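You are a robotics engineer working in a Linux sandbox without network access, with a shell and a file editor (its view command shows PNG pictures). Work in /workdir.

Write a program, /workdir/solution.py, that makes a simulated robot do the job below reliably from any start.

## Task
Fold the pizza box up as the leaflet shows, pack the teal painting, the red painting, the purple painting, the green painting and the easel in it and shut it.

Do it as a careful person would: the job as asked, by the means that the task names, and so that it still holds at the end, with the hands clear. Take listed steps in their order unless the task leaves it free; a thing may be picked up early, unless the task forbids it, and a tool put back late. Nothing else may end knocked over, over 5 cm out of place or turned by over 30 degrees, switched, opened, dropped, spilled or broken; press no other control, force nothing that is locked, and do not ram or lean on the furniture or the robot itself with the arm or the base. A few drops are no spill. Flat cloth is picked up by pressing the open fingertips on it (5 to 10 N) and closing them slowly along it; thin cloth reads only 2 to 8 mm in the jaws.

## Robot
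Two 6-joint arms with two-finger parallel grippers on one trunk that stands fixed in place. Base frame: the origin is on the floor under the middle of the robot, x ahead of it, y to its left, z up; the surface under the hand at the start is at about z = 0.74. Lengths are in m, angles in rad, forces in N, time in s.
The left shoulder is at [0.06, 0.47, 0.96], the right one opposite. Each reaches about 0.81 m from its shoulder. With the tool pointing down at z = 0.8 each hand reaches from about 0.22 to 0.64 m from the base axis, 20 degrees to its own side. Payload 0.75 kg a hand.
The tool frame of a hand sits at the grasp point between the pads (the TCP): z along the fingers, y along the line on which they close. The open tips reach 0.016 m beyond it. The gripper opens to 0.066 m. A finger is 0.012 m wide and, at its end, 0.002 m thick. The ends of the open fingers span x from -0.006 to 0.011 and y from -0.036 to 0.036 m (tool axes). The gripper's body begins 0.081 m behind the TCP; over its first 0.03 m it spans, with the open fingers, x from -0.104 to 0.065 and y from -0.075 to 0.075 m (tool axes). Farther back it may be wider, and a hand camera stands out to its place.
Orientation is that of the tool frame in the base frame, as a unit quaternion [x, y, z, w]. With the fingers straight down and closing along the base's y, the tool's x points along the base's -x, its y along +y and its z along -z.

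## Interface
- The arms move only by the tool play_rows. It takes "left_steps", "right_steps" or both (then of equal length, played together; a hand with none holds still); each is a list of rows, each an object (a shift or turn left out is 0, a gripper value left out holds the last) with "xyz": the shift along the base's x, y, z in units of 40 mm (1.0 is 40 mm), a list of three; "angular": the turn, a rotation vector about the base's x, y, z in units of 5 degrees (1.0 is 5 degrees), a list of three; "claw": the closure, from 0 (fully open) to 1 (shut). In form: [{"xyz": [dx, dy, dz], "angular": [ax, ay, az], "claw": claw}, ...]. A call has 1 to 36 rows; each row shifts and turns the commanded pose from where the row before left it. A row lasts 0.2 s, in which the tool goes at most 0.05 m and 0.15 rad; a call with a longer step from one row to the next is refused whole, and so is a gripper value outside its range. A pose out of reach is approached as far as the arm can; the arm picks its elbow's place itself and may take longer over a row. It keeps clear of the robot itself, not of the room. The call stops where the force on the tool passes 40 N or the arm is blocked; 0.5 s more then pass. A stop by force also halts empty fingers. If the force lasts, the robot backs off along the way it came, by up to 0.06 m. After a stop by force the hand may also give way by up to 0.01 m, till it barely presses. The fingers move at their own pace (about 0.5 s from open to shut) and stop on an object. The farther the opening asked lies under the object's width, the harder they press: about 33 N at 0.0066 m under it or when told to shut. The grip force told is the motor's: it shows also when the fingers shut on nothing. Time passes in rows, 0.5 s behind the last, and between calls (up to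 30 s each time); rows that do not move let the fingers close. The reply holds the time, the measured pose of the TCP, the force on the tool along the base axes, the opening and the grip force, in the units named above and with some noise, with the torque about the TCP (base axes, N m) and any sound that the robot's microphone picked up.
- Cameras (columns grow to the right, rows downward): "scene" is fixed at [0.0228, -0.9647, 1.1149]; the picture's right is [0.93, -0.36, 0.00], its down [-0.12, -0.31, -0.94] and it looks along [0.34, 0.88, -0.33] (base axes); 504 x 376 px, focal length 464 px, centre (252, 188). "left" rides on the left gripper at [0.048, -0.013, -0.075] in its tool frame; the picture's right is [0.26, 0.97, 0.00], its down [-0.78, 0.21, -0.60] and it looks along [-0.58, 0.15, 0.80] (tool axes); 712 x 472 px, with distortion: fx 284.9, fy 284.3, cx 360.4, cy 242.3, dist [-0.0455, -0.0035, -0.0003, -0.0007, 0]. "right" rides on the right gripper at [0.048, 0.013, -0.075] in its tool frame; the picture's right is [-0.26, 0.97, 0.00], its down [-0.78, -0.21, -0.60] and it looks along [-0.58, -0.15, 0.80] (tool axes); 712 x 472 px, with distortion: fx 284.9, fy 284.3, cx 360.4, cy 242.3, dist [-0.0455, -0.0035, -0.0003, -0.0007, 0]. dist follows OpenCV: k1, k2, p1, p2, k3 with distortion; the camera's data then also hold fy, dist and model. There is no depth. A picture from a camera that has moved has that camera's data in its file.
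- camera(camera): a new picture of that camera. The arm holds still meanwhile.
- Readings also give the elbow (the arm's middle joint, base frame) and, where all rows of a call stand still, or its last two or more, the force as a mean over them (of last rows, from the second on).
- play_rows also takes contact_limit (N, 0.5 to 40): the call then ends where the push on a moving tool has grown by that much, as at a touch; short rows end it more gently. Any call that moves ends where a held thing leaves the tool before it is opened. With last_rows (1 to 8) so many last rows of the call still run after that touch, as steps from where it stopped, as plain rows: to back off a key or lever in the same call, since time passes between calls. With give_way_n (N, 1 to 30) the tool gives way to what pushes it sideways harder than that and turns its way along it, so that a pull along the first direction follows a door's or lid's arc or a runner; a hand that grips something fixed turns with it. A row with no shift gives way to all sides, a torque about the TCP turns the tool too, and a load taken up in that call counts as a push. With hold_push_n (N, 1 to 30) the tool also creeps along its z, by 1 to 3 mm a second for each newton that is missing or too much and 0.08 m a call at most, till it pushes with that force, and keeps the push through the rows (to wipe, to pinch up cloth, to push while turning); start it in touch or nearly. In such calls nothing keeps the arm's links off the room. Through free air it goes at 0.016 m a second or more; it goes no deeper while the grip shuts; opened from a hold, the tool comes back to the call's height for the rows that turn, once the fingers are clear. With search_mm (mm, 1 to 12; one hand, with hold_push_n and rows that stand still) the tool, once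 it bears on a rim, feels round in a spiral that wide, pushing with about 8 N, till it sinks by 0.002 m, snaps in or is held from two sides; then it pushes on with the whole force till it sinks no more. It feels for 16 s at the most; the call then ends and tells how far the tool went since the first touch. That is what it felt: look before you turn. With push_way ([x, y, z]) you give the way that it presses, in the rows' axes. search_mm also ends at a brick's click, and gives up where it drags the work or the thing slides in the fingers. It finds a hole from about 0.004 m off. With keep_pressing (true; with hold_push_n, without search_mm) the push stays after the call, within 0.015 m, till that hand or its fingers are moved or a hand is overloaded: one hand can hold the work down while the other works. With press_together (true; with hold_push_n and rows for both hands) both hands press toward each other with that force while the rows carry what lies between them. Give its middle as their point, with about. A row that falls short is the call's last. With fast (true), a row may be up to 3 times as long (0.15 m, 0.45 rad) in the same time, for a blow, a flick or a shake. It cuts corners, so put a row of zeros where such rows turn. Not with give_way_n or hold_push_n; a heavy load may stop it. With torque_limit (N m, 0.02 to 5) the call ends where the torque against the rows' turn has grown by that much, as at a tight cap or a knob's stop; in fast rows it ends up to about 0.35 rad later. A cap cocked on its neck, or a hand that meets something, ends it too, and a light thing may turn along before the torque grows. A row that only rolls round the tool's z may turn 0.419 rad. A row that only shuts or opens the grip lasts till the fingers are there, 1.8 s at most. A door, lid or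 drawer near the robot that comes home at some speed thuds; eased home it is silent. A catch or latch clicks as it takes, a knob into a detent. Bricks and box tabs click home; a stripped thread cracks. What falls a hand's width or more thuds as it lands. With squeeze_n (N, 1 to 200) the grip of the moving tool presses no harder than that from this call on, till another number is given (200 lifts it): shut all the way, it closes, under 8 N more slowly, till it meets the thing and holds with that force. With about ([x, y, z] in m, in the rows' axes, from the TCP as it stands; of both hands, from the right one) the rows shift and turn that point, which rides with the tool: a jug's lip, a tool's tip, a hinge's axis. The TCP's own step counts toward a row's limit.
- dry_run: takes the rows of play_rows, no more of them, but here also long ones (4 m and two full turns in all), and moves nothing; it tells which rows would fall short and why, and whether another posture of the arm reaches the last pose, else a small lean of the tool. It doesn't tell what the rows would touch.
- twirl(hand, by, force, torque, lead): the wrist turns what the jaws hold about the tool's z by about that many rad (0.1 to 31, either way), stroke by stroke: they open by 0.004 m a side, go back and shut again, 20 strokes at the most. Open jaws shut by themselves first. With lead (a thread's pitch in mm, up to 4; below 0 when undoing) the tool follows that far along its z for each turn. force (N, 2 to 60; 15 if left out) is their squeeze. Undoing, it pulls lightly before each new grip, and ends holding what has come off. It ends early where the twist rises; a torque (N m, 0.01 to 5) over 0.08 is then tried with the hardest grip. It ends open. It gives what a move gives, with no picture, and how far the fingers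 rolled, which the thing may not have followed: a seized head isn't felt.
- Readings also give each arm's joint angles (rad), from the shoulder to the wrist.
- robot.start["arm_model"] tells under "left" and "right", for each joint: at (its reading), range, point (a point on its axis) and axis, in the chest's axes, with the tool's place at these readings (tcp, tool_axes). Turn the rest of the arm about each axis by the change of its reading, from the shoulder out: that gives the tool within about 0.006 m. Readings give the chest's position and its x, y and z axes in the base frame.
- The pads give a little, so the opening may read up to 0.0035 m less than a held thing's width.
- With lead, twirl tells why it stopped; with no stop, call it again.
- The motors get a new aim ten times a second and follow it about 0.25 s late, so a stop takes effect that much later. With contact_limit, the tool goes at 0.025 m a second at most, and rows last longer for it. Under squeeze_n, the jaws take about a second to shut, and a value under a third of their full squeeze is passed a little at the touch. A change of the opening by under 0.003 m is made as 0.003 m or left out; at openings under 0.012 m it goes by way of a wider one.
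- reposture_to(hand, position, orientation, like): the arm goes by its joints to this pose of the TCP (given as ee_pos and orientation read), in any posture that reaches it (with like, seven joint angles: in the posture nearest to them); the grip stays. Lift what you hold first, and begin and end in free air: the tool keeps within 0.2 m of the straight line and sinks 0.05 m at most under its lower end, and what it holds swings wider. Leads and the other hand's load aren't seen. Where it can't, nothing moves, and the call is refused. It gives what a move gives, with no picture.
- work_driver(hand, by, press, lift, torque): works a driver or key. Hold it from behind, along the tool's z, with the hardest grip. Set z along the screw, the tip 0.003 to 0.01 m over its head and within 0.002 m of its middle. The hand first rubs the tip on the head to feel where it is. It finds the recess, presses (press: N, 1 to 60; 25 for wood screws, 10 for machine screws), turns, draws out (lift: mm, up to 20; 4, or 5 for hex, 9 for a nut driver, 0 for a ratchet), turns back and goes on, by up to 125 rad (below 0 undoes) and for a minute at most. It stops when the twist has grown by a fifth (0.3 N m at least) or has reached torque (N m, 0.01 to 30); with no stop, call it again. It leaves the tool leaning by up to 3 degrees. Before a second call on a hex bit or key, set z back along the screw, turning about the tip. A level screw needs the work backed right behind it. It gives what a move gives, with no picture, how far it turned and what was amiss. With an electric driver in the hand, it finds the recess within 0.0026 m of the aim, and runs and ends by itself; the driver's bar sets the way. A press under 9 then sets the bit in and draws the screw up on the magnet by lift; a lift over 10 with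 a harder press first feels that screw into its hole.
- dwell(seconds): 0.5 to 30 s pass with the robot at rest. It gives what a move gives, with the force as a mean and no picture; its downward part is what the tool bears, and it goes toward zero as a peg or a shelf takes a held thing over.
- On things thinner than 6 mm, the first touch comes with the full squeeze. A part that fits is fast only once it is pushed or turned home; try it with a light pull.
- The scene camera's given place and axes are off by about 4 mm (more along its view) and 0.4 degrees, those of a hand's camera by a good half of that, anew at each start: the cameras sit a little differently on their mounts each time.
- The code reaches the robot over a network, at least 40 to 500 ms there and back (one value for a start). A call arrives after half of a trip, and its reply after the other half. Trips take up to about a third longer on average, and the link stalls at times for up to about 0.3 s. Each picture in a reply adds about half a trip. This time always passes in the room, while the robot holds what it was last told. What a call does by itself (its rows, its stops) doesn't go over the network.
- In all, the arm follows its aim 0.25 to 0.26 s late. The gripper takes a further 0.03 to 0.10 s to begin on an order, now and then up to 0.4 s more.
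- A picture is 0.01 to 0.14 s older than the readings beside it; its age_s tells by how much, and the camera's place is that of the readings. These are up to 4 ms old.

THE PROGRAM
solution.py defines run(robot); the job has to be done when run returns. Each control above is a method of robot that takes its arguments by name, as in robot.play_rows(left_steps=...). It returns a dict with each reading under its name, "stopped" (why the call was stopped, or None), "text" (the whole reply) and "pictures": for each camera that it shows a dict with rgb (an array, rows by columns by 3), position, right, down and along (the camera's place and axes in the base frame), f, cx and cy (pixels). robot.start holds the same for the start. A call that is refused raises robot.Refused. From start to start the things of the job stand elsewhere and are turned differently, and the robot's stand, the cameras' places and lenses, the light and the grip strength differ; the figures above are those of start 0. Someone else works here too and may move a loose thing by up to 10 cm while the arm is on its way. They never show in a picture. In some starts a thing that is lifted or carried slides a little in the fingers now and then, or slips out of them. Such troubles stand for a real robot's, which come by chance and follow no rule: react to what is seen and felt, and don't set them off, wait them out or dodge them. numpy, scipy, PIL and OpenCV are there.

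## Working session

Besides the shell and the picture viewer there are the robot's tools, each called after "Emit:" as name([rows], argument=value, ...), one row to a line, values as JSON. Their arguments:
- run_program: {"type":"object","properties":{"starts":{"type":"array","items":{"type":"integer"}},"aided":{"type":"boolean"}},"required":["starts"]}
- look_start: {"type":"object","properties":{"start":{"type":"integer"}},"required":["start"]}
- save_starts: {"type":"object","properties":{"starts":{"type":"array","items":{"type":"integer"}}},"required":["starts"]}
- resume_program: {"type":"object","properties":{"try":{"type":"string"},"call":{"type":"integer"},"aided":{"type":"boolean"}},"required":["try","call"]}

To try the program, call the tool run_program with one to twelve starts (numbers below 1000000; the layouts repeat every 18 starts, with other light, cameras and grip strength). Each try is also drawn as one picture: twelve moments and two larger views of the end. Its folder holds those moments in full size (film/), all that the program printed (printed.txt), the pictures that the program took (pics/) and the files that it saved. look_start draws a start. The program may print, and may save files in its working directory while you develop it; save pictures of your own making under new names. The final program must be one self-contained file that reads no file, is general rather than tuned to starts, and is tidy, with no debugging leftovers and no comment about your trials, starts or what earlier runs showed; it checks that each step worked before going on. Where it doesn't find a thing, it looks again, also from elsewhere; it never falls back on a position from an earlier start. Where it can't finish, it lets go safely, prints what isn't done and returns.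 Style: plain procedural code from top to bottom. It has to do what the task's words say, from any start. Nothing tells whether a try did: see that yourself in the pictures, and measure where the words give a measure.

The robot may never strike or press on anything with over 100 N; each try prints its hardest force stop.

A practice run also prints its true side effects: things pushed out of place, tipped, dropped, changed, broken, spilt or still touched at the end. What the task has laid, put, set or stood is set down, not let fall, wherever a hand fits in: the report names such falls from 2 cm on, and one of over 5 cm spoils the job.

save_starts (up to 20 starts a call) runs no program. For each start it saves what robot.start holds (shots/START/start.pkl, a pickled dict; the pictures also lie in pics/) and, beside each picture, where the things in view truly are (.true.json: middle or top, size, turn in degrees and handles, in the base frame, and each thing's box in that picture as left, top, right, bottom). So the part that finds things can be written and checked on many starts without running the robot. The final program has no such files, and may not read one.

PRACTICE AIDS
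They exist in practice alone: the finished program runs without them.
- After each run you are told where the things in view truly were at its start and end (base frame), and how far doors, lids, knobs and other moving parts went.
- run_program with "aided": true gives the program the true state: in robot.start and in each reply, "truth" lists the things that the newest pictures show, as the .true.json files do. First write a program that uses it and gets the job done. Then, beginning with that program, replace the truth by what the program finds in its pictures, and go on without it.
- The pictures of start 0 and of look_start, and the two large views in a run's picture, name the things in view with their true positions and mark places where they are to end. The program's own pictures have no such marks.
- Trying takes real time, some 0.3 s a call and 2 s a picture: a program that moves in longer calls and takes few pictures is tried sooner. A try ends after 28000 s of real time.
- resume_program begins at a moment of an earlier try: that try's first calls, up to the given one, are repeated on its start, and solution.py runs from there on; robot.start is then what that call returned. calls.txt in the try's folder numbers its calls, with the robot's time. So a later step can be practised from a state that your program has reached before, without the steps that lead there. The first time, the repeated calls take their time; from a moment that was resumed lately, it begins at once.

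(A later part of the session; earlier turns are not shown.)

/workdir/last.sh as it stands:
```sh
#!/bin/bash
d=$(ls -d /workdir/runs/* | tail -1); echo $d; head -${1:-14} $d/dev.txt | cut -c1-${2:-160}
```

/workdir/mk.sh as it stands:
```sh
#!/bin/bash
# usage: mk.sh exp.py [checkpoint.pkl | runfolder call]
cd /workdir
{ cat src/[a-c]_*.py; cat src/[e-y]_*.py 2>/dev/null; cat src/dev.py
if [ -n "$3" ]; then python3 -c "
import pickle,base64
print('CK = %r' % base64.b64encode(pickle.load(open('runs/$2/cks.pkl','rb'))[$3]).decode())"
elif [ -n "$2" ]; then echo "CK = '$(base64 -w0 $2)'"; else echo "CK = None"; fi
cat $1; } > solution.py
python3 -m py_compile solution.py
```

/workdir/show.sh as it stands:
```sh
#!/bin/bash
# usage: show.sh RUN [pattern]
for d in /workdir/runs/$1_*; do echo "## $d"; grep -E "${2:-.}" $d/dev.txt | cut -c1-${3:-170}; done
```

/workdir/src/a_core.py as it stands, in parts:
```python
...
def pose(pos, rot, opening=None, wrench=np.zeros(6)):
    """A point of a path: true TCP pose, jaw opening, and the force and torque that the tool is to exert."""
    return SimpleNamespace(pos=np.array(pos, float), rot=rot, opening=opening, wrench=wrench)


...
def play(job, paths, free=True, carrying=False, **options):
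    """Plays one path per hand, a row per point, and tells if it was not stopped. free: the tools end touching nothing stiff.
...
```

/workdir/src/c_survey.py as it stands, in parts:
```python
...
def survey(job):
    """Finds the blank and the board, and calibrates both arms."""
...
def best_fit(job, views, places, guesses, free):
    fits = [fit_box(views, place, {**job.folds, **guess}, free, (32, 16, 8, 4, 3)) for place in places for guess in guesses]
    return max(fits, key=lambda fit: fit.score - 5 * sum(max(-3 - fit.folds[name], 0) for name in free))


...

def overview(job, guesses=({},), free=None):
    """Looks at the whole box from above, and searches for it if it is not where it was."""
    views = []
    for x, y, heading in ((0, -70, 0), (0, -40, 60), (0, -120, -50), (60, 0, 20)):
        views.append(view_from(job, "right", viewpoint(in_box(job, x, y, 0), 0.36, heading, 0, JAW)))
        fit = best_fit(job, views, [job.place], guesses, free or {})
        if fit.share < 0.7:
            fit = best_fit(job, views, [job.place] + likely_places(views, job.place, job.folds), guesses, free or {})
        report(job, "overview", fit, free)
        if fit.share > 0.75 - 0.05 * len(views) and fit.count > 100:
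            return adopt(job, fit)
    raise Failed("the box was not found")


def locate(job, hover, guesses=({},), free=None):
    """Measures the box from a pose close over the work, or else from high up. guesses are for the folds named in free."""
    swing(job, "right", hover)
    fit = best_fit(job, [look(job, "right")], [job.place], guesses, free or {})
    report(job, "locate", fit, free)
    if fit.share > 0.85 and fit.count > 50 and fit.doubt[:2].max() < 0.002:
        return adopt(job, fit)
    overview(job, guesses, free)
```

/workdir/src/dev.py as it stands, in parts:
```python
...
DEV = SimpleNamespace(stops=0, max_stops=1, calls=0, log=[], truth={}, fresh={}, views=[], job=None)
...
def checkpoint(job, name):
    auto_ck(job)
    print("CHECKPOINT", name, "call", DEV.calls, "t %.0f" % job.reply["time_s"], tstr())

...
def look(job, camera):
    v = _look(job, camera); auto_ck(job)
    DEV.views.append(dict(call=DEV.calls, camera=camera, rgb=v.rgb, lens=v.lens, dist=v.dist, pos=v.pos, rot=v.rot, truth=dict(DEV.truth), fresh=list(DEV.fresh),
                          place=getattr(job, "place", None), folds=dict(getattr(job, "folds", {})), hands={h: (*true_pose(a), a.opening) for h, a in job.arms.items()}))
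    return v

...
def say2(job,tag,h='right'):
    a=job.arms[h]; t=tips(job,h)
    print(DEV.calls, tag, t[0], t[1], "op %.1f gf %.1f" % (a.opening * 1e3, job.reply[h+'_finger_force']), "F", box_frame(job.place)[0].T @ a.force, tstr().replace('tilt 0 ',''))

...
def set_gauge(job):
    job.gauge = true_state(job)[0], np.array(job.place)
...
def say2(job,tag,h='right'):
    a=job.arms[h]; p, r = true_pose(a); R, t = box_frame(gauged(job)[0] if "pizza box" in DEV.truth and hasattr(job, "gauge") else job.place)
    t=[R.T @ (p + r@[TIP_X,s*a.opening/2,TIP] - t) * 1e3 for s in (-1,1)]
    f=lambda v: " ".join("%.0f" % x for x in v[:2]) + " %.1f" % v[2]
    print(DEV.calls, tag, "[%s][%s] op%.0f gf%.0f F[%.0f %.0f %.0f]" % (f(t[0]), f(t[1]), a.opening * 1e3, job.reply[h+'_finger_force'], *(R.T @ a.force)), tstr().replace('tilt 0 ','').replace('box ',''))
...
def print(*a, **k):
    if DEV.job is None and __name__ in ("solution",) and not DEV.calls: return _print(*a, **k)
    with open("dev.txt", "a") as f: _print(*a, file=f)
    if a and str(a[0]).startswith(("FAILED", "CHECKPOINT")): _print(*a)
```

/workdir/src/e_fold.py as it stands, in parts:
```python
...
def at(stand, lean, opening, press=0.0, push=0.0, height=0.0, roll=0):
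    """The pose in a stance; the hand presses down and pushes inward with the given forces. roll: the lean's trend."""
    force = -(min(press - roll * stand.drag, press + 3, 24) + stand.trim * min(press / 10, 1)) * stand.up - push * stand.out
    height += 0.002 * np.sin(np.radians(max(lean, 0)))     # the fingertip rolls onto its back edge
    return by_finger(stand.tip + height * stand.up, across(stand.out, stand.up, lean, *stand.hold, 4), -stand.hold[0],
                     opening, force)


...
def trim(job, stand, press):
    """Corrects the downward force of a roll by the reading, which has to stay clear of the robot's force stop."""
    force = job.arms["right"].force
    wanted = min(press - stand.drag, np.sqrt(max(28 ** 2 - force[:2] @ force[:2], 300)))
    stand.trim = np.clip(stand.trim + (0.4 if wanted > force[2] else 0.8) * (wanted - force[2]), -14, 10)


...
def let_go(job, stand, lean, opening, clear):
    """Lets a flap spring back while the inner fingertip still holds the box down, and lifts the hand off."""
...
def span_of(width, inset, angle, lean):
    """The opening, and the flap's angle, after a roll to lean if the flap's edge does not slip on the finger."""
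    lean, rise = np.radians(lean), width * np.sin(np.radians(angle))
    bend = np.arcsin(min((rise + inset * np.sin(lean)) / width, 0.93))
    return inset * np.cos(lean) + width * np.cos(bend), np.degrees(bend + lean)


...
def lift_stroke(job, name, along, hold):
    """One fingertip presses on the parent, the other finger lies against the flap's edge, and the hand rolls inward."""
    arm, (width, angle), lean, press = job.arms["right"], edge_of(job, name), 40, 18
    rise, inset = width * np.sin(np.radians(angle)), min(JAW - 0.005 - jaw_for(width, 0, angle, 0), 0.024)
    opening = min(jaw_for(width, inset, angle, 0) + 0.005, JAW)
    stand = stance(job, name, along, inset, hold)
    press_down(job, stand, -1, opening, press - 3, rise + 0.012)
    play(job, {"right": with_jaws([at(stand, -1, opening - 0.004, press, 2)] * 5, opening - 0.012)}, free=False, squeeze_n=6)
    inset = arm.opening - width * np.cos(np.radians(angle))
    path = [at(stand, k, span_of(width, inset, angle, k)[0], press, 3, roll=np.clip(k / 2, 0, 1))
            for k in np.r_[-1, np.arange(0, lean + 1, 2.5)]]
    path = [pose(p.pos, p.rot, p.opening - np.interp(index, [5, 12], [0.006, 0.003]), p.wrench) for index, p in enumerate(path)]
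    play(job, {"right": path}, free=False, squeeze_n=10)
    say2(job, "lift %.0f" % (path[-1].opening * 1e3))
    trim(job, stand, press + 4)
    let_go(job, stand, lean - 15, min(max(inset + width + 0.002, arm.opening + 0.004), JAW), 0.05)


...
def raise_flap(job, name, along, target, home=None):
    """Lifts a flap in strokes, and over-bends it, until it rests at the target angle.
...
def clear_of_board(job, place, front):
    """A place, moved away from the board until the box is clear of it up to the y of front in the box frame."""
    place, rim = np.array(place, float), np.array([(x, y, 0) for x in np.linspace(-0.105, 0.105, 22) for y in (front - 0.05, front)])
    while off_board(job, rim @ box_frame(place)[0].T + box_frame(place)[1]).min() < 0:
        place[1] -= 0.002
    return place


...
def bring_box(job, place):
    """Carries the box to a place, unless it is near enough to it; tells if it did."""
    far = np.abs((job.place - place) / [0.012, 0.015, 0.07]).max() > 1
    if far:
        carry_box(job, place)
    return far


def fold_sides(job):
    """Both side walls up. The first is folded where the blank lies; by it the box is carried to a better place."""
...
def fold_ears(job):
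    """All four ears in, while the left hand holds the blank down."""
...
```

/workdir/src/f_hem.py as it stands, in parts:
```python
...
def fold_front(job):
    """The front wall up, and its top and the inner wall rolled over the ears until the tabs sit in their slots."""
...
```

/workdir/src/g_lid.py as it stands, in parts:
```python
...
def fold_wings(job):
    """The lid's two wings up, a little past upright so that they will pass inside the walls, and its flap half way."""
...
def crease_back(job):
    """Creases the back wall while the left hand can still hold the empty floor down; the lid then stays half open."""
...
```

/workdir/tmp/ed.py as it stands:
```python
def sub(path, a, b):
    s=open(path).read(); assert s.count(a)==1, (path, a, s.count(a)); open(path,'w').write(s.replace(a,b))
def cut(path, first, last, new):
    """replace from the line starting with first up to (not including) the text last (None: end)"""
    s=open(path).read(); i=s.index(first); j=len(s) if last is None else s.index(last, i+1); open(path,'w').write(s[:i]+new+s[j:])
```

```bash
cd /workdir && ./last.sh 90 150
```

```text
/workdir/runs/091_start0
346 locate 364 -251 y-3 err [-0.1 -1.1 -0.1] n142 s0.99 d1.3 
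354 locate 376 -179 y-3 err [-0.9  0.1  0.1] n150 s0.93 d1.1 fw -0/0
-- far wing (-1, 0) 0.0
374 locate 369 -180 y-3 err [-0.7 -0.   0.2] n126 s0.99 d1.3 fw 23/18
-- far wing (-1, 10) 0.2
383 lift 40 [108 -226 32.6][76 -228 6.4] op41 gf5 F[9 1 17] 362 -185 y-4 t0 | be83,83 w79,0,0
387 locate 368 -180 y-3 err [-0.5 -0.5  0.3] n124 s0.95 d0.5 fw 47/42
-- far wing (-1, 10) 0.2
397 hook 165 op 10.8 [68 -230 12.6][60 -230 6.1] op10 gf0 F[8 1 22] 362 -184 y-4 t0 | be83,83 w161,0,0
402 locate 368 -180 y-4 err [-0.5 -1.1 -0.2] n116 s0.83 d1.7 fw 96/94
404 overview 368 -179 y-4 err [-0.2 -0.1 -0. ] n311 s0.98 d0.4 fw 97/94
CHECKPOINT far wing call 404 t 1079 362 -185 y-4 t0 | be83,83 w94,0,0
406 locate 369 -179 y-4 err [-0.   0.2 -0.1] n89 s0.97 d1.5 
414 locate 385 -179 y3 err [ 0.4 -0.4 -0.1] n236 s0.88 d1.0 nw 0/0
-- near wing (1, 0) 0.12
432 locate 388 -179 y3 err [ 0.3 -0.8 -0.2] n199 s0.86 d1.1 nw 18/16
-- near wing (1, 0) 0.13
449 locate 402 -174 y6 err [0.4 0.3 0. ] n208 s0.90 d1.1 nw 33/33
-- near wing (1, 0) 0.17
  STOP 454 stopped in row 18 (right hand): the force on the tool passed its limit at 40 N (the readin
454 lift 31 [-69 -225 5.1][-93 -225 24.0] op30 gf0 F[2 0 5] 395 -179 y5 t0 | be83,83 w94,107,0
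458 locate 402 -174 y5 err [ 0.5 -0.9  0. ] n202 s0.86 d1.0 nw 61/60
-- near wing (1, 0) 0.2
466 hook 165 op 12.5 [-53 -226 4.7][-61 -226 11.9] op11 gf0 F[-12 -1 20] 395 -179 y5 t0 | be83,83 w94,165,0
470 locate 401 -174 y6 err [-0.1 -0.2  0.3] n200 s0.87 d0.7 nw 95/97
CHECKPOINT near wing call 470 t 1247 395 -179 y5 t0 | be83,83 w94,97,0
472 locate 401 -174 y5 err [ 0.1 -0.7 -0.1] n102 s0.92 d1.5 
479 locate 387 -180 y4 err [0.9 0.9 0. ] n50 s0.98 d2.1 f -0/0
481 overview 386 -180 y4 err [-0.1  0.1 -0. ] n213 s0.85 d0.6 f 0/0
-- flap (-1, 0) 0.45
499 locate 387 -182 y4 err [ 0.7  0.9 -0. ] n51 s0.98 d2.2 f 16/17
501 overview 386 -182 y4 err [-0.1  0.4  0.1] n211 s0.84 d0.6 f 18/17
-- flap (-1, 0) 0.45
520 locate 390 -179 y4 err [ 1.2  1.5 -0.1] n49 s1.00 d3.3 f 32/33
522 overview 389 -180 y4 err [0. 0. 0.] n234 s0.86 d0.6 f 35/33
-- flap (-1, 0) 0.45
528 lift 30 [-0 -311 22.1][-0 -289 4.8] op28 gf0 F[-9 -4 30] 382 -186 y3 t0 | be83,82 w94,97,110
532 locate 388 -180 y4 err [-0.2  0.6  0. ] n44 s0.92 d3.1 f 57/56
534 overview 388 -181 y4 err [-0.   0.1  0.3] n255 s0.94 d0.6 f 29/56
-- flap (-1, 0) 0.45
540 lift 37 [0 -310 20.4][0 -289 4.9] op25 gf0 F[-7 -4 24] 382 -187 y3 t0 | be83,82 w94,97,114
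544 locate 389 -181 y4 err [-0.   0.4 -0.1] n43 s0.91 d3.2 f 59/58
546 overview 388 -181 y4 err [-0.1  0.4  0.2] n255 s0.94 d0.6 f 28/58
-- flap (-1, 0) 0.45
551 lift 37 [-0 -315 26.2][-0 -287 4.7] op35 gf0 F[-9 -3 30] 383 -187 y4 t0 | be83,82 w94,97,102
555 locate 389 -181 y4 err [ 0.2  0.6 -0. ] n44 s0.92 d3.1 f 59/58
557 overview 388 -181 y4 err [-0.5  0.2  0.1] n259 s0.95 d0.6 f 28/58
-- flap (-1, 0) 0.46
563 lift 37 [1 -316 26.7][1 -288 4.9] op36 gf0 F[-8 -4 31] 383 -187 y4 t0 | be83,82 w94,97,100
567 locate 389 -181 y4 err [-0.5  0.6  0.1] n44 s0.92 d3.0 f 59/58
569 overview 389 -181 y4 err [-0.2  0.3  0.2] n255 s0.94 d0.6 f 28/58
-- flap (-1, 0) 0.46
577 lift 38 [2 -316 27.1][2 -287 4.8] op36 gf0 F[-9 -3 30] 383 -187 y3 t0 | be83,82 w94,97,100
581 locate 402 -164 y4 err [12.3 17.5  0. ] n62 s0.78 d3.3 f 5/58
583 overview 389 -181 y4 err [-0.2 -0.   0.2] n255 s0.94 d0.7 f 28/58
-- flap (-1, 0) 0.46
589 lift 38 [1 -317 27.1][1 -288 5.0] op36 gf0 F[-9 -5 30] 383 -187 y4 t0 | be83,82 w94,97,99
593 locate 379 -207 y4 err [-10.7 -25.2   0. ] n61 s0.72 d2.5 f 93/58
595 overview 389 -181 y4 err [-0.4  0.4  0.3] n254 s0.94 d0.6 f 27/58
-- flap (-1, 0) 0.46
FAILED the flap could not be folded up
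```

```bash
cd /workdir && python3 - <<'EOF'
import sys; sys.path.insert(0,'tmp')
from ed import *
p='src/e_fold.py'
cut(p,'''    path = [at(stand, k, span_of(width, inset, angle, k)[0], press, 3, roll=np.clip(k / 2, 0, 1))''','''    let_go(job, stand, lean - 15''','''    for leans in np.array_split(np.r_[-1, np.arange(0, lean + 1, 2.5)], 2):
        path = [at(stand, k, span_of(width, inset, angle, k)[0], press, 3, roll=np.clip(k / 2, 0, 1)) for k in leans]
        path = [pose(p.pos, p.rot, p.opening - np.interp(k, [10, 27.5], [0.006, 0.003]), p.wrench) for k, p in zip(leans, path)]
        if not play(job, {"right": path}, free=False, squeeze_n=10):
            break
        trim(job, stand, press + 2)
    say2(job, "lift %.0f" % (path[-1].opening * 1e3))
''')
p='src/c_survey.py'
sub(p,'''def overview(job, guesses=({},), free=None):
    """Looks at the whole box from above, and searches for it if it is not where it was."""
    views = []
''','''def overview(job, guesses=({},), free=None, earlier=()):
    """Looks at the whole box from above, and searches for it if it is not where it was."""
    views = list(earlier)
''')
sub(p,'''    fit = best_fit(job, [look(job, "right")], [job.place], guesses, free or {})
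''','''    views = [look(job, "right")]
    fit = best_fit(job, views, [job.place], guesses, free or {})
''')
sub(p,'''    overview(job, guesses, free)
''','''    overview(job, guesses, free, views)
''')
EOF
cat > dev/y5.py <<'EOF'
def experiment(job):
    DEV.max_stops=3; place = clear_of_board(job, (0.385, -0.18, np.radians(4)), 0.1); bring_box(job, place); raise_flap(job,"flap",0,48,place); checkpoint(job,'flap'); crease_back(job); checkpoint(job,'back')
EOF
./mk.sh dev/y5.py 091_start0 470 && echo ok
```

```text
ok
```

Emit:
resume_program(try="091_start0", call=470, aided=true)

```text
start 0: the program ran to its end; ended at 1549 s after 106 calls; force stops 1, the hardest at 40 N; side effects: none; picture: runs/092_start0/film.png
truly, at the start (base frame, m): pizza box middle [0.319, -0.186, 0.741], turned 158.0 degrees; teal painting middle [0.472, 0.347, 0.757], turned 159.0 degrees; pizza box inside top [0.319, -0.187, 0.743], turned 158.0 degrees; red painting middle [0.388, 0.38, 0.757], turned 160.0 degrees; purple painting middle [0.438, 0.259, 0.757], turned 157.0 degrees; green painting middle [0.354, 0.291, 0.757], turned 161.0 degrees; easel middle [0.362, 0.186, 0.758], turned 159.0 degrees; pizza box right front ear middle [0.251, -0.032, 0.741], turned to -0.0 degrees (shut 90.0, open 0.0); pizza box inner wall middle [0.382, -0.028, 0.741], turned to 0.0 degrees (shut 90.0, open 0.0); pizza box wall top middle [0.372, -0.053, 0.741], turned to -0.0 degrees (shut 90.0, open 0.0); pizza box front wall middle [0.362, -0.078, 0.741], turned to -0.0 degrees (shut 90.0, open 0.0); pizza box right side middle [0.207, -0.141, 0.741], turned to 0.0 degrees (shut 90.0, open 0.0); pizza box left front ear middle [0.475, -0.122, 0.741], turned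 to -0.0 degrees (shut 90.0, open 0.0); mini painting board middle [0.396, 0.275, 0.744], turned 159.0 degrees; pizza box left side middle [0.431, -0.231, 0.741], turned to 0.0 degrees (shut 90.0, open 0.0); pizza box right back ear middle [0.165, -0.248, 0.741], turned to 0.0 degrees (shut 90.0, open 0.0)
truly, at the end (base frame, m): pizza box middle [0.342, -0.187, 0.741], turned -180.0 degrees; teal painting middle [0.472, 0.347, 0.757], turned 159.0 degrees; pizza box inside top [0.342, -0.189, 0.743], turned -180.0 degrees; red painting middle [0.388, 0.38, 0.757], turned 160.0 degrees; purple painting middle [0.438, 0.259, 0.757], turned 157.0 degrees; green painting middle [0.354, 0.291, 0.757], turned 161.0 degrees; easel middle [0.362, 0.186, 0.758], turned 159.0 degrees; pizza box right lid wing middle [0.253, -0.372, 0.843], turned to 96.6 degrees (shut 90.0, open 0.0); pizza box lid flap middle [0.343, -0.446, 0.906], turned to 42.8 degrees (shut 90.0, open 0.0); pizza box lid middle [0.343, -0.382, 0.827], turned to 10.0 degrees (shut 90.0, open 0.0); pizza box right back ear middle [0.273, -0.279, 0.766], turned to 84.3 degrees (shut 90.0, open 0.0); pizza box left lid wing middle [0.434, -0.371, 0.843], turned to 94.1 degrees (shut 90.0, open 0.0); pizza box right side middle [0.245, -0.188, 0.766], turned to 89.3 degrees (shut 90.0, open 0.0); pizza box back wall middle [0.343, -0.299, 0.755], turned to 33.3 degrees (shut 90.0, open 0.0); pizza box left back ear middle [0.412, -0.278, 0.766], turned to 84.3 degrees (shut 90.0, open 0.0); pizza box wall top middle [0.342, -0.099, 0.789], turned to 91.8 degrees (shut 90.0, open 0.0)
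truly, parts that move: pizza box right front ear turns from 90 (shut) to 0 (open) degrees: -0 at the start, -0 to 89.6 on the way, 89.6 at the end; pizza box inner wall turns from 90 (shut) to 0 (open) degrees: 0 at the start, 0 to 87.3 on the way, 87.3 at the end; pizza box wall top turns from 90 (shut) to 0 (open) degrees: -0 at the start, -0 to 91.9 on the way, 91.8 at the end; pizza box front wall turns from 90 (shut) to 0 (open) degrees: -0 at the start, -0 to 89.4 on the way, 89.4 at the end; pizza box right side turns from 90 (shut) to 0 (open) degrees: 0 at the start, 0 to 89.6 on the way, 89.3 at the end; pizza box left front ear turns from 90 (shut) to 0 (open) degrees: -0 at the start, -0 to -0 on the way, -0 at the end; pizza box left side turns from 90 (shut) to 0 (open) degrees: 0 at the start, 0 to 89.6 on the way, 89.3 at the end; pizza box right back ear turns from 90 (shut) to 0 (open) degrees: 0 at the start, 0 to 88.7 on the way, 84.3 at the end
CHECKPOINT flap call 537 t 1419 380 -183 y3 t0 | be83,82 w94,97,54
CHECKPOINT back call 576 t 1548 342 -187 y0 t0 | be84,84 w94,97,43 L33,10
```

```bash
cd /workdir && ./last.sh 60 150
```

```text
/workdir/runs/092_start0
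472 locate 401 -174 y5 err [ 0.2 -0.4 -0.1] n100 s0.93 d1.5 
479 locate 385 -178 y4 err [ 0.8  1.  -0. ] n47 s0.94 d2.1 f -0/0
481 overview 384 -178 y4 err [-0.2  0.4  0.1] n263 s0.89 d0.6 f 0/0
-- flap (-1, 0) 0.45
499 locate 386 -180 y4 err [0.5 0.6 0. ] n51 s0.98 d2.2 f 16/18
501 overview 385 -180 y4 err [-0.3 -0.1 -0. ] n265 s0.88 d0.6 f 18/18
-- flap (-1, 0) 0.45
520 locate 387 -176 y4 err [ 1.5  1.4 -0.1] n49 s1.00 d3.0 f 30/32
522 overview 386 -177 y4 err [ 0.3  0.1 -0.2] n279 s0.87 d0.5 f 33/32
-- flap (-1, 0) 0.45
531 lift 32 [0 -312 23.6][0 -289 5.0] op30 gf0 F[-7 -5 22] 380 -183 y3 t0 | be83,82 w94,97,108
535 locate 386 -177 y4 err [-0.   0.6  0. ] n44 s0.92 d3.1 f 55/54
537 overview 386 -177 y4 err [-0.   0.2 -0. ] n271 s0.86 d0.5 f 55/54
CHECKPOINT flap call 537 t 1419 380 -183 y3 t0 | be83,82 w94,97,54
539 locate 385 -177 y4 err [-0.4  0.9 -0.1] n130 s0.90 d1.4 
546 overview 352 -187 y0 err [ 0.3 -0.1  0.1] n256 s0.87 d0.5 b -2/-0 l 2/0 f 43/54
550 hold ((-55, 15), 35, 0) 0.13 [-52 11 7.0][-52 11 7.0] op0 gf24 F[3 -6 18] 344 -191 y0 t0 | be83,82 w94,97,54
555 lifted [-1 -157 226.4][-1 -156 225.6] op2 gf30 F[-7 -5 -0] 344 -190 y0 t0 | be83,86 w94,97,38 L50,26
562 overview 349 -184 y1 err [-0.9  1.   0.3] n203 s0.83 d0.5 b 19/19 l 9/9 f 44/43
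566 hold ((-55, 15), 35, 0) 0.14 [-52 11 7.0][-52 11 7.0] op0 gf24 F[-1 1 18] 342 -188 y0 t0 | be84,83 w94,97,43 L19,9
570 upright [2 -72 203.9][2 -72 203.9] op0 gf25 F[-4 -3 -0] 342 -188 y0 t0 | be84,89 w94,97,43 L19,24
576 overview 349 -182 y1 err [0.3 0.3 0.1] n200 s0.83 d0.5 b 31/33 l 12/10 f 43/43
CHECKPOINT back call 576 t 1548 342 -187 y0 t0 | be84,84 w94,97,43 L33,10
```

```bash
cd /workdir && ls runs | tail -3 && cat > dev/y1.py <<'EOF'
def experiment(job):
    DEV.max_stops=8; t0=time.time()
    survey(job); look(job,'scene'); set_gauge(job); checkpoint(job,'cal')
    print('gauge',(job.gauge[1]-job.gauge[0])*[1e3,1e3,57.3],'matches',[m.view.camera[0] for _,m in job.matches],'cpu %.0f'%time.process_time(), DEV.truth.get('mini painting board'))
    fold_sides(job); checkpoint(job,'sides')
    fold_ears(job); checkpoint(job,'ears')
    fold_front(job); checkpoint(job,'front')
    fold_wings(job); crease_back(job); checkpoint(job,'back')
EOF
sed -i 's/    if a and str(a\[0\]).startswith(("FAILED", "CHECKPOINT")): _print(\*a)/    if a and str(a[0]).startswith("FAILED") or len(a) > 1 and a[0] == "CHECKPOINT" and a[1] in ("back", "end", "packed"): _print(*a)/' src/dev.py; tail -2 src/dev.py; ./mk.sh dev/y1.py && echo ok
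```

```text
090_start0
091_start0
092_start0
    with open("dev.txt", "a") as f: _print(*a, file=f)
    if a and str(a[0]).startswith("FAILED") or len(a) > 1 and a[0] == "CHECKPOINT" and a[1] in ("back", "end", "packed"): _print(*a)
ok
```

Emit:
run_program(starts=[6,11], aided=true)

```text
start 6: the program ran to its end; ended at 1196 s after 463 calls; force stops 2, the hardest at 40 N; side effects: none; picture: runs/093_start6/film.png
truly, at the start (base frame, m): pizza box middle [0.419, -0.271, 0.741], turned 162.0 degrees; teal painting middle [0.296, 0.081, 0.757], turned -73.0 degrees; pizza box inside top [0.418, -0.273, 0.743], turned 162.0 degrees; red painting middle [0.322, -0.005, 0.757], turned -73.0 degrees; purple painting middle [0.387, 0.108, 0.757], turned -75.0 degrees; green painting middle [0.413, 0.022, 0.757], turned -71.0 degrees; easel middle [0.491, 0.092, 0.758], turned -73.0 degrees; pizza box right front ear middle [0.341, -0.122, 0.741], turned to -0.0 degrees (shut 90.0, open 0.0); pizza box right side middle [0.304, -0.234, 0.741], turned to 0.0 degrees (shut 90.0, open 0.0); pizza box front wall middle [0.455, -0.161, 0.741], turned to -0.0 degrees (shut 90.0, open 0.0); pizza box wall top middle [0.463, -0.135, 0.741], turned to -0.0 degrees (shut 90.0, open 0.0); pizza box inner wall middle [0.472, -0.109, 0.741], turned to 0.0 degrees (shut 90.0, open 0.0); pizza box right back ear middle [0.269, -0.343, 0.741], turned to 0.0 degrees (shut 90.0, open 0.0); mini painting board middle [0.4, 0.065, 0.744], turned -73.0 degrees; pizza box back wall middle [0.383, -0.381, 0.741], turned to -0.0 degrees (shut 90.0, open 0.0); pizza box left front ear middle [0.57, -0.197, 0.741], turned to -0.0 degrees (shut 90.0, open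 0.0)
truly, at the end (base frame, m): pizza box middle [0.341, -0.173, 0.746], turned 173.0 degrees; teal painting middle [0.296, 0.081, 0.757], turned -73.0 degrees; pizza box inside top [0.34, -0.175, 0.748], turned 173.0 degrees; red painting middle [0.322, -0.005, 0.757], turned -73.0 degrees; purple painting middle [0.387, 0.108, 0.757], turned -75.0 degrees; green painting middle [0.413, 0.022, 0.757], turned -71.0 degrees; easel middle [0.491, 0.092, 0.758], turned -73.0 degrees; pizza box inner wall middle [0.352, -0.077, 0.8], turned to 52.7 degrees (shut 90.0, open 0.0); pizza box right front ear middle [0.281, -0.077, 0.778], turned to 86.5 degrees (shut 90.0, open 0.0); pizza box wall top middle [0.355, -0.053, 0.791], turned to 61.1 degrees (shut 90.0, open 0.0); pizza box front wall middle [0.353, -0.067, 0.769], turned to 47.2 degrees (shut 90.0, open 0.0); pizza box right side middle [0.242, -0.163, 0.77], turned to 83.1 degrees (shut 90.0, open 0.0); pizza box left front ear middle [0.421, -0.094, 0.778], turned to 86.3 degrees (shut 90.0, open 0.0); pizza box left side middle [0.439, -0.186, 0.77], turned to 83.2 degrees (shut 90.0, open 0.0); pizza box right back ear middle [0.257, -0.257, 0.769], turned to 82.4 degrees (shut 90.0, open 0.0); mini painting board middle [0.4, 0.065, 0.744], turned -73.0 degrees
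truly, parts that move: pizza box right front ear turns from 90 (shut) to 0 (open) degrees: -0 at the start, -7.3 to 145.4 on the way, 86.5 at the end; pizza box right side turns from 90 (shut) to 0 (open) degrees: 0 at the start, 0 to 138 on the way, 83.1 at the end; pizza box front wall turns from 90 (shut) to 0 (open) degrees: -0 at the start, -1.8 to 90.5 on the way, 47.2 at the end; pizza box wall top turns from 90 (shut) to 0 (open) degrees: -0 at the start, -0.1 to 110.4 on the way, 61.1 at the end; pizza box inner wall turns from 90 (shut) to 0 (open) degrees: 0 at the start, -0.1 to 100.3 on the way, 52.7 at the end; pizza box right back ear turns from 90 (shut) to 0 (open) degrees: 0 at the start, -7.2 to 144.9 on the way, 82.4 at the end; pizza box back wall turns from 90 (shut) to 0 (open) degrees: -0 at the start, -1 to 1.7 on the way, 1.5 at the end; pizza box left front ear turns from 90 (shut) to 0 (open) degrees: -0 at the start, -7.6 to 145.5 on the way, 86.3 at the end
FAILED the tabs did not click into their slots

start 11: the program ran to its end; ended at 1629 s after 657 calls; force stops 4, the hardest at 53 N; side effects: none; picture: runs/093_start11/film.png
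truly, at the start (base frame, m): pizza box middle [0.449, -0.374, 0.741], turned -179.0 degrees; teal painting middle [0.337, 0.09, 0.757], turned -61.0 degrees; pizza box inside top [0.449, -0.376, 0.743], turned -179.0 degrees; red painting middle [0.381, 0.011, 0.757], turned -60.0 degrees; purple painting middle [0.419, 0.137, 0.757], turned -62.0 degrees; green painting middle [0.464, 0.058, 0.757], turned -58.0 degrees; easel middle [0.524, 0.144, 0.758], turned -61.0 degrees; mini painting board middle [0.442, 0.097, 0.744], turned -61.0 degrees; pizza box right front ear middle [0.327, -0.259, 0.741], turned to -0.0 degrees (shut 90.0, open 0.0); pizza box inner wall middle [0.446, -0.204, 0.741], turned to 0.0 degrees (shut 90.0, open 0.0); pizza box wall top middle [0.447, -0.231, 0.741], turned to -0.0 degrees (shut 90.0, open 0.0); pizza box front wall middle [0.447, -0.259, 0.741], turned to -0.0 degrees (shut 90.0, open 0.0); pizza box right side middle [0.328, -0.376, 0.741], turned to 0.0 degrees (shut 90.0, open 0.0); pizza box left front ear middle [0.568, -0.255, 0.741], turned to -0.0 degrees (shut 90.0, open 0.0); pizza box left side middle [0.57, -0.373, 0.741], turned to 0.0 degrees (shut 90.0, open 0.0); pizza box right back ear middle [0.33, -0.492, 0.741], turned to 0.0 degrees (shut 90.0, open 0.0)
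truly, at the end (base frame, m): pizza box middle [0.354, -0.189, 0.741], turned -178.0 degrees; teal painting middle [0.337, 0.09, 0.757], turned -61.0 degrees; pizza box inside top [0.354, -0.191, 0.743], turned -178.0 degrees; red painting middle [0.381, 0.011, 0.757], turned -60.0 degrees; purple painting middle [0.419, 0.137, 0.757], turned -62.0 degrees; green painting middle [0.464, 0.058, 0.757], turned -58.0 degrees; easel middle [0.524, 0.144, 0.758], turned -61.0 degrees; pizza box right lid wing middle [0.271, -0.378, 0.841], turned to 96.2 degrees (shut 90.0, open 0.0); pizza box lid flap middle [0.363, -0.45, 0.903], turned to 45.7 degrees (shut 90.0, open 0.0); pizza box lid middle [0.361, -0.386, 0.825], turned to 10.2 degrees (shut 90.0, open 0.0); pizza box right back ear middle [0.288, -0.283, 0.766], turned to 83.7 degrees (shut 90.0, open 0.0); pizza box left lid wing middle [0.451, -0.372, 0.841], turned to 94.6 degrees (shut 90.0, open 0.0); pizza box right side middle [0.258, -0.192, 0.766], turned to 89.1 degrees (shut 90.0, open 0.0); pizza box back wall middle [0.358, -0.301, 0.754], turned to 32.0 degrees (shut 90.0, open 0.0); pizza box left back ear middle [0.427, -0.278, 0.766], turned to 83.7 degrees (shut 90.0, open 0.0); pizza box wall top middle [0.351, -0.101, 0.79], turned to 89.5 degrees (shut 90.0, open 0.0)
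truly, parts that move: pizza box right front ear turns from 90 (shut) to 0 (open) degrees: -0 at the start, -5.1 to 144.8 on the way, 89.6 at the end; pizza box inner wall turns from 90 (shut) to 0 (open) degrees: 0 at the start, -1.6 to 110.5 on the way, 89.7 at the end; pizza box wall top turns from 90 (shut) to 0 (open) degrees: -0 at the start, -0.1 to 94.6 on the way, 89.5 at the end; pizza box front wall turns from 90 (shut) to 0 (open) degrees: -0 at the start, -2 to 96.8 on the way, 89.4 at the end; pizza box right side turns from 90 (shut) to 0 (open) degrees: 0 at the start, 0 to 137 on the way, 89.1 at the end; pizza box left front ear turns from 90 (shut) to 0 (open) degrees: -0 at the start, -10.3 to 144 on the way, 89.6 at the end; pizza box left side turns from 90 (shut) to 0 (open) degrees: 0 at the start, 0 to 139.5 on the way, 89.1 at the end; pizza box right back ear turns from 90 (shut) to 0 (open) degrees: 0 at the start, -5.1 to 144 on the way, 83.7 at the end
CHECKPOINT back call 657 t 1629 354 -189 y2 t0 | be84,84 w95,96,46 L32,10
```

```bash
cd /workdir && ./show.sh 093 "CHECK|STOP|FAIL|TXT|hold|tabs|slide|slip|gauge" 150
```

```text
## /workdir/runs/093_start11
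CHECKPOINT cal call 38 t 77 449 -374 y1 t0 | 
gauge [-8.5 -1.3 -0.8] matches ['r', 'r', 'r', 'r', 'r', 'r', 'r', 'r', 'r', 'r', 'l', 'l', 'l', 'l', 'l'] cpu 8 {'name': 'mini painting board', 'cent
CHECKPOINT sides call 183 t 415 378 -290 y-2 t0 | s81,79 fe-1,-1 be-1,-1
198 hold ((-50, 176), 30, 0) 0.28 [-45 173 5.8][-45 173 5.8] op0 gf26 F[4 -7 14] 396 -276 y3 t0 | s81,79 fe-1,-1 be-1,-1
227 hold ((70, 183), 40, -25) 0.13 [71 180 7.6][71 180 7.6] op0 gf26 F[-1 -0 16] 396 -273 y4 t0 | s81,80 fe82,-1 be83,82
CHECKPOINT ears call 236 t 576 396 -273 y4 t0 | s81,80 fe82,83 be83,82
CHECKPOINT top call 334 t 782 388 -288 y5 t0 | s81,80 fe82,82 be83,82 F-0,32,1
348 hold ((-10, -35), 20, 0) -0.05 [-6 -32 4.0][-6 -32 4.0] op0 gf26 F[4 3 20] 378 -246 y1 t0 | s81,80 fe82,82 be83,82 F-0,32,1
  STOP 362 stopped in row 9 (right hand): the force on the tool passed its limit at 47 N (the reading
  STOP 363 stopped in row 4 (right hand): the force on the tool passed its limit at 53 N (the reading
364 slide 8 [43 59 43.7][43 60 43.7] op0 gf0 F[3 2 7] 395 -223 y2 t0 | s88,90 fe91,98 be83,82 F88,81,33
365 slide 14 [39 55 31.9][39 55 31.9] op0 gf0 F[2 0 6] 394 -223 y2 t0 | s89,89 fe93,93 be83,82 F90,90,36
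366 slide 20 [30 17 9.0][30 17 9.0] op0 gf0 F[1 1 3] 394 -190 y4 t0 | s81,80 fe82,83 be82,82 F54,48,18
  STOP 367 stopped in row 3 (right hand): the force on the tool passed its limit at 48 N (the reading
367 slide 25 [30 16 5.0][31 17 5.1] op0 gf1 F[-4 -3 3] 394 -190 y4 t0 | s81,80 fe82,83 be82,82 F54,48,18
388 hold ((-10, -35), 20, 0) -0.05 [-8 -34 4.0][-8 -34 4.0] op0 gf24 F[4 2 19] 380 -247 y1 t0 | s81,80 fe82,83 be82,82 F53,48,18
  STOP 394 stopped in row 2 (left hand): the held thing left the tool; the commanded pose is now the 
402 slide 8 [45 83 13.8][46 94 15.5] op11 gf12 F[3 2 8] 376 -253 y-2 t0 | s89,89 fe90,90 be82,82 F90,72,108
403 slide 14 [46 83 12.7][46 94 14.5] op11 gf10 F[4 4 12] 376 -253 y-2 t0 | s89,89 fe90,90 be82,82 F90,79,101
  TXT 404 heard: click, click
404 slide 20 [44 83 5.1][44 94 6.7] op11 gf9 F[2 4 13] 375 -254 y-2 t0 | s89,89 fe90,90 be82,82 F90,80,101
415 tabs 10 [-7 84 53.1][-7 84 53.1] op0 gf26 F[-2 -2 11] 372 -260 y-1 t0 | s89,89 fe90,90 be82,82 F90,80,100
416 tabs 19 [-7 83 51.9][-7 83 51.9] op0 gf26 F[1 -0 21] 372 -260 y-1 t0 | be82,82
417 tabs 24 [-7 82 51.5][-7 82 51.5] op0 gf25 F[-2 -2 27] 372 -260 y-1 t0 | be82,82
418 tabs 28 [-7 83 51.4][-7 83 51.4] op0 gf25 F[0 -1 32] 372 -260 y-1 t0 | be82,82
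CHECKPOINT front call 419 t 987 371 -260 y-1 t0 | be82,82
CHECKPOINT far wing call 492 t 1206 368 -180 y-3 t0 | be82,82 w95,0,0
  STOP 551 stopped in row 10 (right hand): the force on the tool passed its limit at 40 N (the readin
CHECKPOINT near wing call 570 t 1403 411 -171 y10 t0 | be82,82 w95,96,0
CHECKPOINT flap call 618 t 1509 393 -183 y5 t0 | be82,82 w95,96,47
631 hold ((-55, 15), 40, 0) 0.15 [-49 15 6.5][-49 15 6.5] op0 gf25 F[-0 2 18] 357 -192 y1 t0 | be82,82 w95,96,46
647 hold ((-55, 15), 40, 0) 0.15 [-50 14 6.6][-50 14 6.6] op0 gf26 F[2 -4 15] 355 -191 y2 t0 | be83,82 w95,96,46 L18,10
CHECKPOINT back call 657 t 1629 354 -189 y2 t0 | be84,84 w95,96,46 L32,10
## /workdir/runs/093_start6
CHECKPOINT cal call 42 t 104 419 -271 y-18 t0 | 
gauge [5.4 2.4 0.4] matches ['r', 'r', 'r', 'r', 'r', 'r', 'r', 'r', 'r', 'r', 'l', 'l', 'l', 'l', 'l', 'l', 'l'] cpu 11 {'name': 'mini painting board
  STOP 110 stopped in row 11 (right hand): the held thing left the tool; the commanded pose is now th
CHECKPOINT sides call 200 t 496 416 -302 y-5 t0 | s80,80 fe-1,-1 be-1,-1
215 hold ((-50, 176), 30, 0) 0.24 [-50 173 3.6][-50 173 3.6] op0 gf23 F[2 -5 15] 382 -290 y2 t0 | s80,80 fe-1,-1 be-1,-1
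244 hold ((70, 183), 44, -25) 0.10 [70 179 5.6][70 179 5.6] op0 gf23 F[3 -5 15] 380 -288 y2 t0 | s81,80 fe84,-1 be83,83 F-1,0,0
CHECKPOINT ears call 253 t 667 381 -288 y3 t0 | s81,80 fe84,84 be83,83 F-1,0,0
CHECKPOINT top call 332 t 843 377 -309 y4 t0 | s81,80 fe83,83 be83,83 F-0,34,1
344 hold ((-10, -35), 20, 0) -0.07 [-6 -34 3.8][-6 -34 3.8] op0 gf22 F[-0 -0 22] 369 -269 y0 t0 | s81,80 fe83,83 be83,83 F0,34,1
360 slide 8 [43 118 12.7][43 138 16.0] op21 gf10 F[3 2 6] 360 -310 y-4 t0 | s77,80 fe58,83 be83,83 F20,82,2
361 slide 14 [43 118 11.2][43 139 14.5] op21 gf11 F[0 2 11] 360 -311 y-4 t0 | s77,80 fe57,83 be83,83 F16,85,2
362 slide 20 [42 125 3.9][43 140 6.1] op15 gf6 F[-0 3 12] 357 -317 y-3 t1 | s77,80 fe51,83 be83,83 F1,97,2 L-1,-0
385 hold ((-10, -35), 20, 0) -0.07 [-6 -34 3.9][-6 -34 3.9] op0 gf22 F[1 2 19] 365 -265 y0 t0 | s81,80 fe67,83 be83,82 F11,64,1
  STOP 398 stopped in row 7 (left hand): the force on the tool passed its limit at 40 N (the readings
401 slide 8 [46 75 49.1][46 75 49.1] op0 gf13 F[6 1 -2] 373 -240 y1 t0 | s90,90 fe89,89 be83,82 F74,79,35
402 slide 14 [46 75 49.1][46 75 49.1] op0 gf14 F[7 2 2] 372 -240 y1 t0 | s90,90 fe89,89 be83,82 F74,80,34
403 slide 20 [46 75 48.9][46 75 48.9] op0 gf14 F[2 0 7] 372 -240 y1 t0 | s90,90 fe89,89 be83,82 F74,80,34
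404 slide 25 [46 75 48.8][46 75 48.8] op0 gf14 F[4 2 13] 372 -240 y1 t0 | s90,90 fe89,89 be83,82 F74,79,35
416 hold ((-10, -35), 20, 0) -0.05 [-7 -35 3.7][-7 -35 3.7] op0 gf23 F[3 1 20] 368 -248 y0 t0 | s81,80 fe84,84 be83,82 F42,64,24
  STOP 426 stopped in row 7 (left hand): the force on the tool passed its limit at 40 N (the readings
429 slide 8 [48 80 26.7][48 95 29.4] op15 gf8 F[1 1 -0] 341 -220 y-7 t0 | s88,88 fe90,90 be83,82 F89,74,98
430 slide 14 [48 80 26.6][48 95 29.3] op15 gf8 F[2 3 6] 342 -220 y-7 t0 | s88,88 fe90,90 be83,82 F89,74,98
431 slide 20 [48 80 26.3][48 95 29.0] op15 gf8 F[3 3 13] 342 -220 y-7 t0 | s88,88 fe90,90 be83,82 F89,74,98
432 slide 25 [48 80 23.9][48 94 26.5] op15 gf11 F[4 3 17] 342 -220 y-7 t0 | s88,88 fe91,91 be83,82 F90,71,100
445 tabs 10 [5 83 56.4][5 83 56.4] op0 gf22 F[0 -7 20] 341 -174 y-7 t4 | s90,90 fe89,89 be83,82 F56,59,62 L2,1
446 tabs 19 [5 83 56.1][5 83 56.1] op0 gf23 F[-1 -7 32] 341 -174 y-7 t4 | s90,90 fe89,89 be83,82 F57,54,67 L2,1
453 tabs 10 [52 84 54.0][52 84 54.0] op0 gf22 F[-3 -5 16] 341 -174 y-7 t4 | s90,90 fe89,89 be83,82 F52,61,60 L2,1
454 tabs 19 [52 84 53.8][52 84 53.8] op0 gf23 F[-1 -3 28] 341 -174 y-7 t4 | s90,90 fe89,89 be83,82 F53,57,64 L2,1
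455 tabs 24 [52 83 53.5][52 83 53.5] op0 gf22 F[-3 -6 33] 341 -174 y-7 t4 | s90,90 fe90,90 be83,82 F53,55,67 L2,1
462 tabs 10 [-45 88 59.5][-45 88 59.5] op0 gf23 F[-0 2 29] 341 -174 y-7 t2 | s90,90 fe88,88 be83,82 F47,63,60 L2,1
FAILED the tabs did not click into their slots
```

```bash
cd /workdir && stat -c '%y %n' solution.py runs/09[1-3]*/solution.py runs/09[1-3]*/film.png runs/093*/pics/* | cut -c12-19,36- | awk '/pics/{k=substr($2,1,16); if(!(k in f)){f[k]=$0}; l[k]=$0; n[k]++; next}{print}END{for(k in f)print f[k],l[k],n[k]}'; nproc; uptime; ./show.sh 093_start6 "" 150 2>/dev/null | head -0; sed -n '/CHECKPOINT top/,$p' runs/093_start6/dev.txt | grep -v "slide\|tabs" | cut -c1-140 | head -64
```

```text
02:22:38 solution.py
01:51:09 runs/091_start0/solution.py
02:05:41 runs/092_start0/solution.py
02:23:05 runs/093_start11/solution.py
02:23:04 runs/093_start6/solution.py
00:00:00 runs/091_start0/film.png
00:00:00 runs/092_start0/film.png
00:00:00 runs/093_start11/film.png
00:00:00 runs/093_start6/film.png
00:00:00 runs/093_start11/pics/000_left.json 00:00:00 runs/093_start11/pics/721_right.png 174
00:00:00 runs/093_start6/pics/000_left.json 00:00:00 runs/093_start6/pics/495_right.png 120
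2
 03:00:09 up 23:39,  0 users,  load average: 0.08, 0.03, 0.00
CHECKPOINT top call 332 t 843 377 -309 y4 t0 | s81,80 fe83,83 be83,83 F-0,34,1
334 locate 384 -305 y4 err [ 1.4  1.9 -0.4] n151 s0.91 d1.4 
341 locate 374 -267 y1 err [-0.2 -0.4  0.1] n77 s0.93 d0.8 f 1/0 t 33/34 i -0/1
scoop 41 0.1775293922329162
344 hold ((-10, -35), 20, 0) -0.07 [-6 -34 3.8][-6 -34 3.8] op0 gf22 F[-0 -0 22] 369 -269 y0 t0 | s81,80 fe83,83 be83,83 F0,34,1
346 start [-39 130 66.4][-39 172 16.1] op66 gf0 F[-4 8 4] 369 -269 y0 t0 | s81,80 fe83,83 be83,83 F0,34,1
347 scooped [-44 38 112.3][-44 81 62.4] op66 gf0 F[-8 14 3] 369 -269 y0 t0 | s81,80 fe83,83 be83,83 F10,48,-0
348 back [-68 174 64.5][-68 206 36.4] op43 gf0 F[-4 7 4] 369 -269 y0 t0 | s81,80 fe83,83 be83,83 F10,47,-0
349 over [-64 118 70.6][-64 150 42.0] op43 gf0 F[-5 11 3] 369 -269 y0 t0 | s81,80 fe83,83 be83,83 F14,53,1
350 over [-56 57 82.8][-56 89 53.7] op43 gf0 F[-5 17 6] 369 -269 y0 t0 | s81,80 fe83,97 be83,83 F52,99,7
351 over [-56 59 75.4][-57 86 50.3] op37 gf0 F[-0 4 14] 369 -269 y0 t0 | s86,86 fe83,105 be83,83 F54,105,7
352 over [-56 59 74.9][-56 85 50.3] op36 gf0 F[3 0 22] 369 -269 y0 t0 | s86,86 fe83,105 be83,83 F54,105,7
356 205 [46 67 46.0][47 110 45.3] op43 gf7 F[8 9 15] 368 -270 y0 t0 | s86,86 fe104,105 be83,83 F52,110,1
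358 271 [43 117 13.6][44 137 17.0] op21 gf20 F[-8 -7 12] 360 -311 y-4 t0 | s77,80 fe59,83 be83,83 F23,82,2
359 shut [43 117 13.8][44 137 17.0] op20 gf27 F[-8 -9 12] 360 -310 y-4 t0 | s77,80 fe58,83 be83,83 F23,82,2
367 locate 365 -273 y-3 err [ 3.2 47.3 -0.3] n84 s0.57 d2.5 f 78/11 t 81/64 i 98/2
369 overview 362 -319 y-3 err [ 0.4  0.9 -0.1] n321 s0.80 d1.2 f 23/11 t 4/64 i 60/2
371 locate 363 -318 y-3 err [ 1.5  1.6 -0.3] n145 s0.79 d1.4 
373 overview 362 -320 y-3 err [ 0.4 -0.3 -0.4] n414 s0.82 d0.5 
380 locate 371 -263 y1 err [-0.4  0.2  0.1] n63 s0.71 d2.2 f 17/11 t 4/64 i 60/1
382 overview 371 -263 y0 err [ 0.1 -0.6 -0.3] n333 s0.93 d0.6 f 15/11 t 5/64 i 60/1
scoop 41 0.1969874391025015
385 hold ((-10, -35), 20, 0) -0.07 [-6 -34 3.9][-6 -34 3.9] op0 gf22 F[1 2 19] 365 -265 y0 t0 | s81,80 fe67,83 be83,82 F11,64,1
387 start [-38 119 74.1][-38 162 23.8] op66 gf0 F[-4 8 4] 365 -265 y0 t0 | s81,80 fe67,83 be83,82 F11,64,1
388 scooped [-35 37 101.0][-36 79 50.8] op65 gf0 F[-7 16 13] 365 -265 y0 t0 | s85,86 fe67,128 be83,82 F61,104,5
389 back [-67 175 64.5][-67 206 36.8] op42 gf0 F[-4 7 4] 365 -265 y0 t0 | s81,80 fe67,84 be83,82 F27,64,2
390 over [-63 118 71.8][-63 150 43.6] op42 gf0 F[-5 10 3] 365 -265 y0 t0 | s81,80 fe67,84 be83,82 F33,73,2
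391 over [-60 56 83.5][-59 87 54.7] op42 gf1 F[-4 15 5] 365 -265 y0 t0 | s81,80 fe67,97 be83,82 F70,88,2
392 over [-60 56 78.6][-59 83 52.5] op38 gf0 F[-1 4 15] 365 -265 y0 t0 | s85,84 fe67,103 be83,82 F73,94,3
393 over [-59 57 75.6][-59 84 50.1] op37 gf0 F[3 -5 22] 365 -265 y0 t0 | s89,89 fe67,104 be83,82 F71,100,3
397 205 [45 60 46.0][49 105 43.7] op45 gf17 F[6 6 17] 365 -265 y0 t0 | s92,92 fe103,104 be83,82 F76,69,48
  STOP 398 stopped in row 7 (left hand): the force on the tool passed its limit at 40 N (the readings
399 271 [48 68 47.0][49 79 49.3] op12 gf3 F[-12 -17 30] 368 -242 y-3 t0 | s92,92 fe98,103 be83,82 F74,75,41
400 shut [48 68 47.0][48 68 47.0] op0 gf13 F[-4 -9 30] 374 -239 y0 t0 | s90,92 fe91,102 be83,82 F74,75,41
409 locate 374 -248 y0 err [-0.2 -2.6  0.1] n91 s0.83 d1.8 f 38/42 t 53/64 i 38/24
411 overview 374 -247 y0 err [ 0.2 -0.5 -0.3] n386 s0.97 d0.5 f 41/42 t 68/64 i 21/24
413 locate 374 -248 y0 err [-0.4 -1.8 -0. ] n98 s0.98 d1.4 f 39/42 t 69/64 i 22/24
scoop 41 0.20140029298671716
416 hold ((-10, -35), 20, 0) -0.05 [-7 -35 3.7][-7 -35 3.7] op0 gf23 F[3 1 20] 368 -248 y0 t0 | s81,80 fe84,84 be83,82 F42,64,24
417 back [-67 176 64.6][-67 207 36.9] op42 gf0 F[1 -1 3] 368 -248 y0 t0 | s81,80 fe84,84 be83,82 F42,64,24
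418 over [-65 116 71.6][-65 147 43.6] op42 gf0 F[-4 9 3] 368 -248 y0 t0 | s81,80 fe84,84 be83,82 F42,64,24
419 over [-59 54 83.6][-59 84 55.0] op42 gf0 F[-5 14 4] 368 -248 y0 t0 | s81,81 fe84,101 be83,82 F72,74,23
420 over [-59 54 80.3][-59 81 54.4] op37 gf0 F[-1 4 15] 368 -248 y0 t0 | s82,82 fe84,106 be83,82 F76,74,23
421 over [-59 56 74.8][-59 83 49.4] op37 gf0 F[-1 2 20] 368 -248 y0 t0 | s91,91 fe84,105 be83,82 F72,86,25
425 205 [45 60 41.1][48 104 39.0] op44 gf12 F[10 10 11] 368 -249 y0 t0 | s91,91 fe89,89 be83,82 F76,49,76
  STOP 426 stopped in row 7 (left hand): the force on the tool passed its limit at 40 N (the readings
427 271 [48 79 26.7][47 95 29.6] op16 gf19 F[-7 -10 14] 347 -228 y-10 t0 | s88,88 fe91,91 be83,82 F90,73,96
428 shut [48 80 26.7][47 95 29.5] op15 gf19 F[-7 -9 12] 347 -227 y-10 t0 | s88,88 fe90,91 be83,82 F90,72,99
437 locate 349 -173 y-7 err [ 2.7  0.3 -0.6] n93 s0.68 d1.1 f 49/52 t 46/60 i 58/52
439 overview 348 -173 y-7 err [ 2.1  0.6 -0.5] n213 s0.74 d0.9 f 97/52 t 82/60 i 98/52
```

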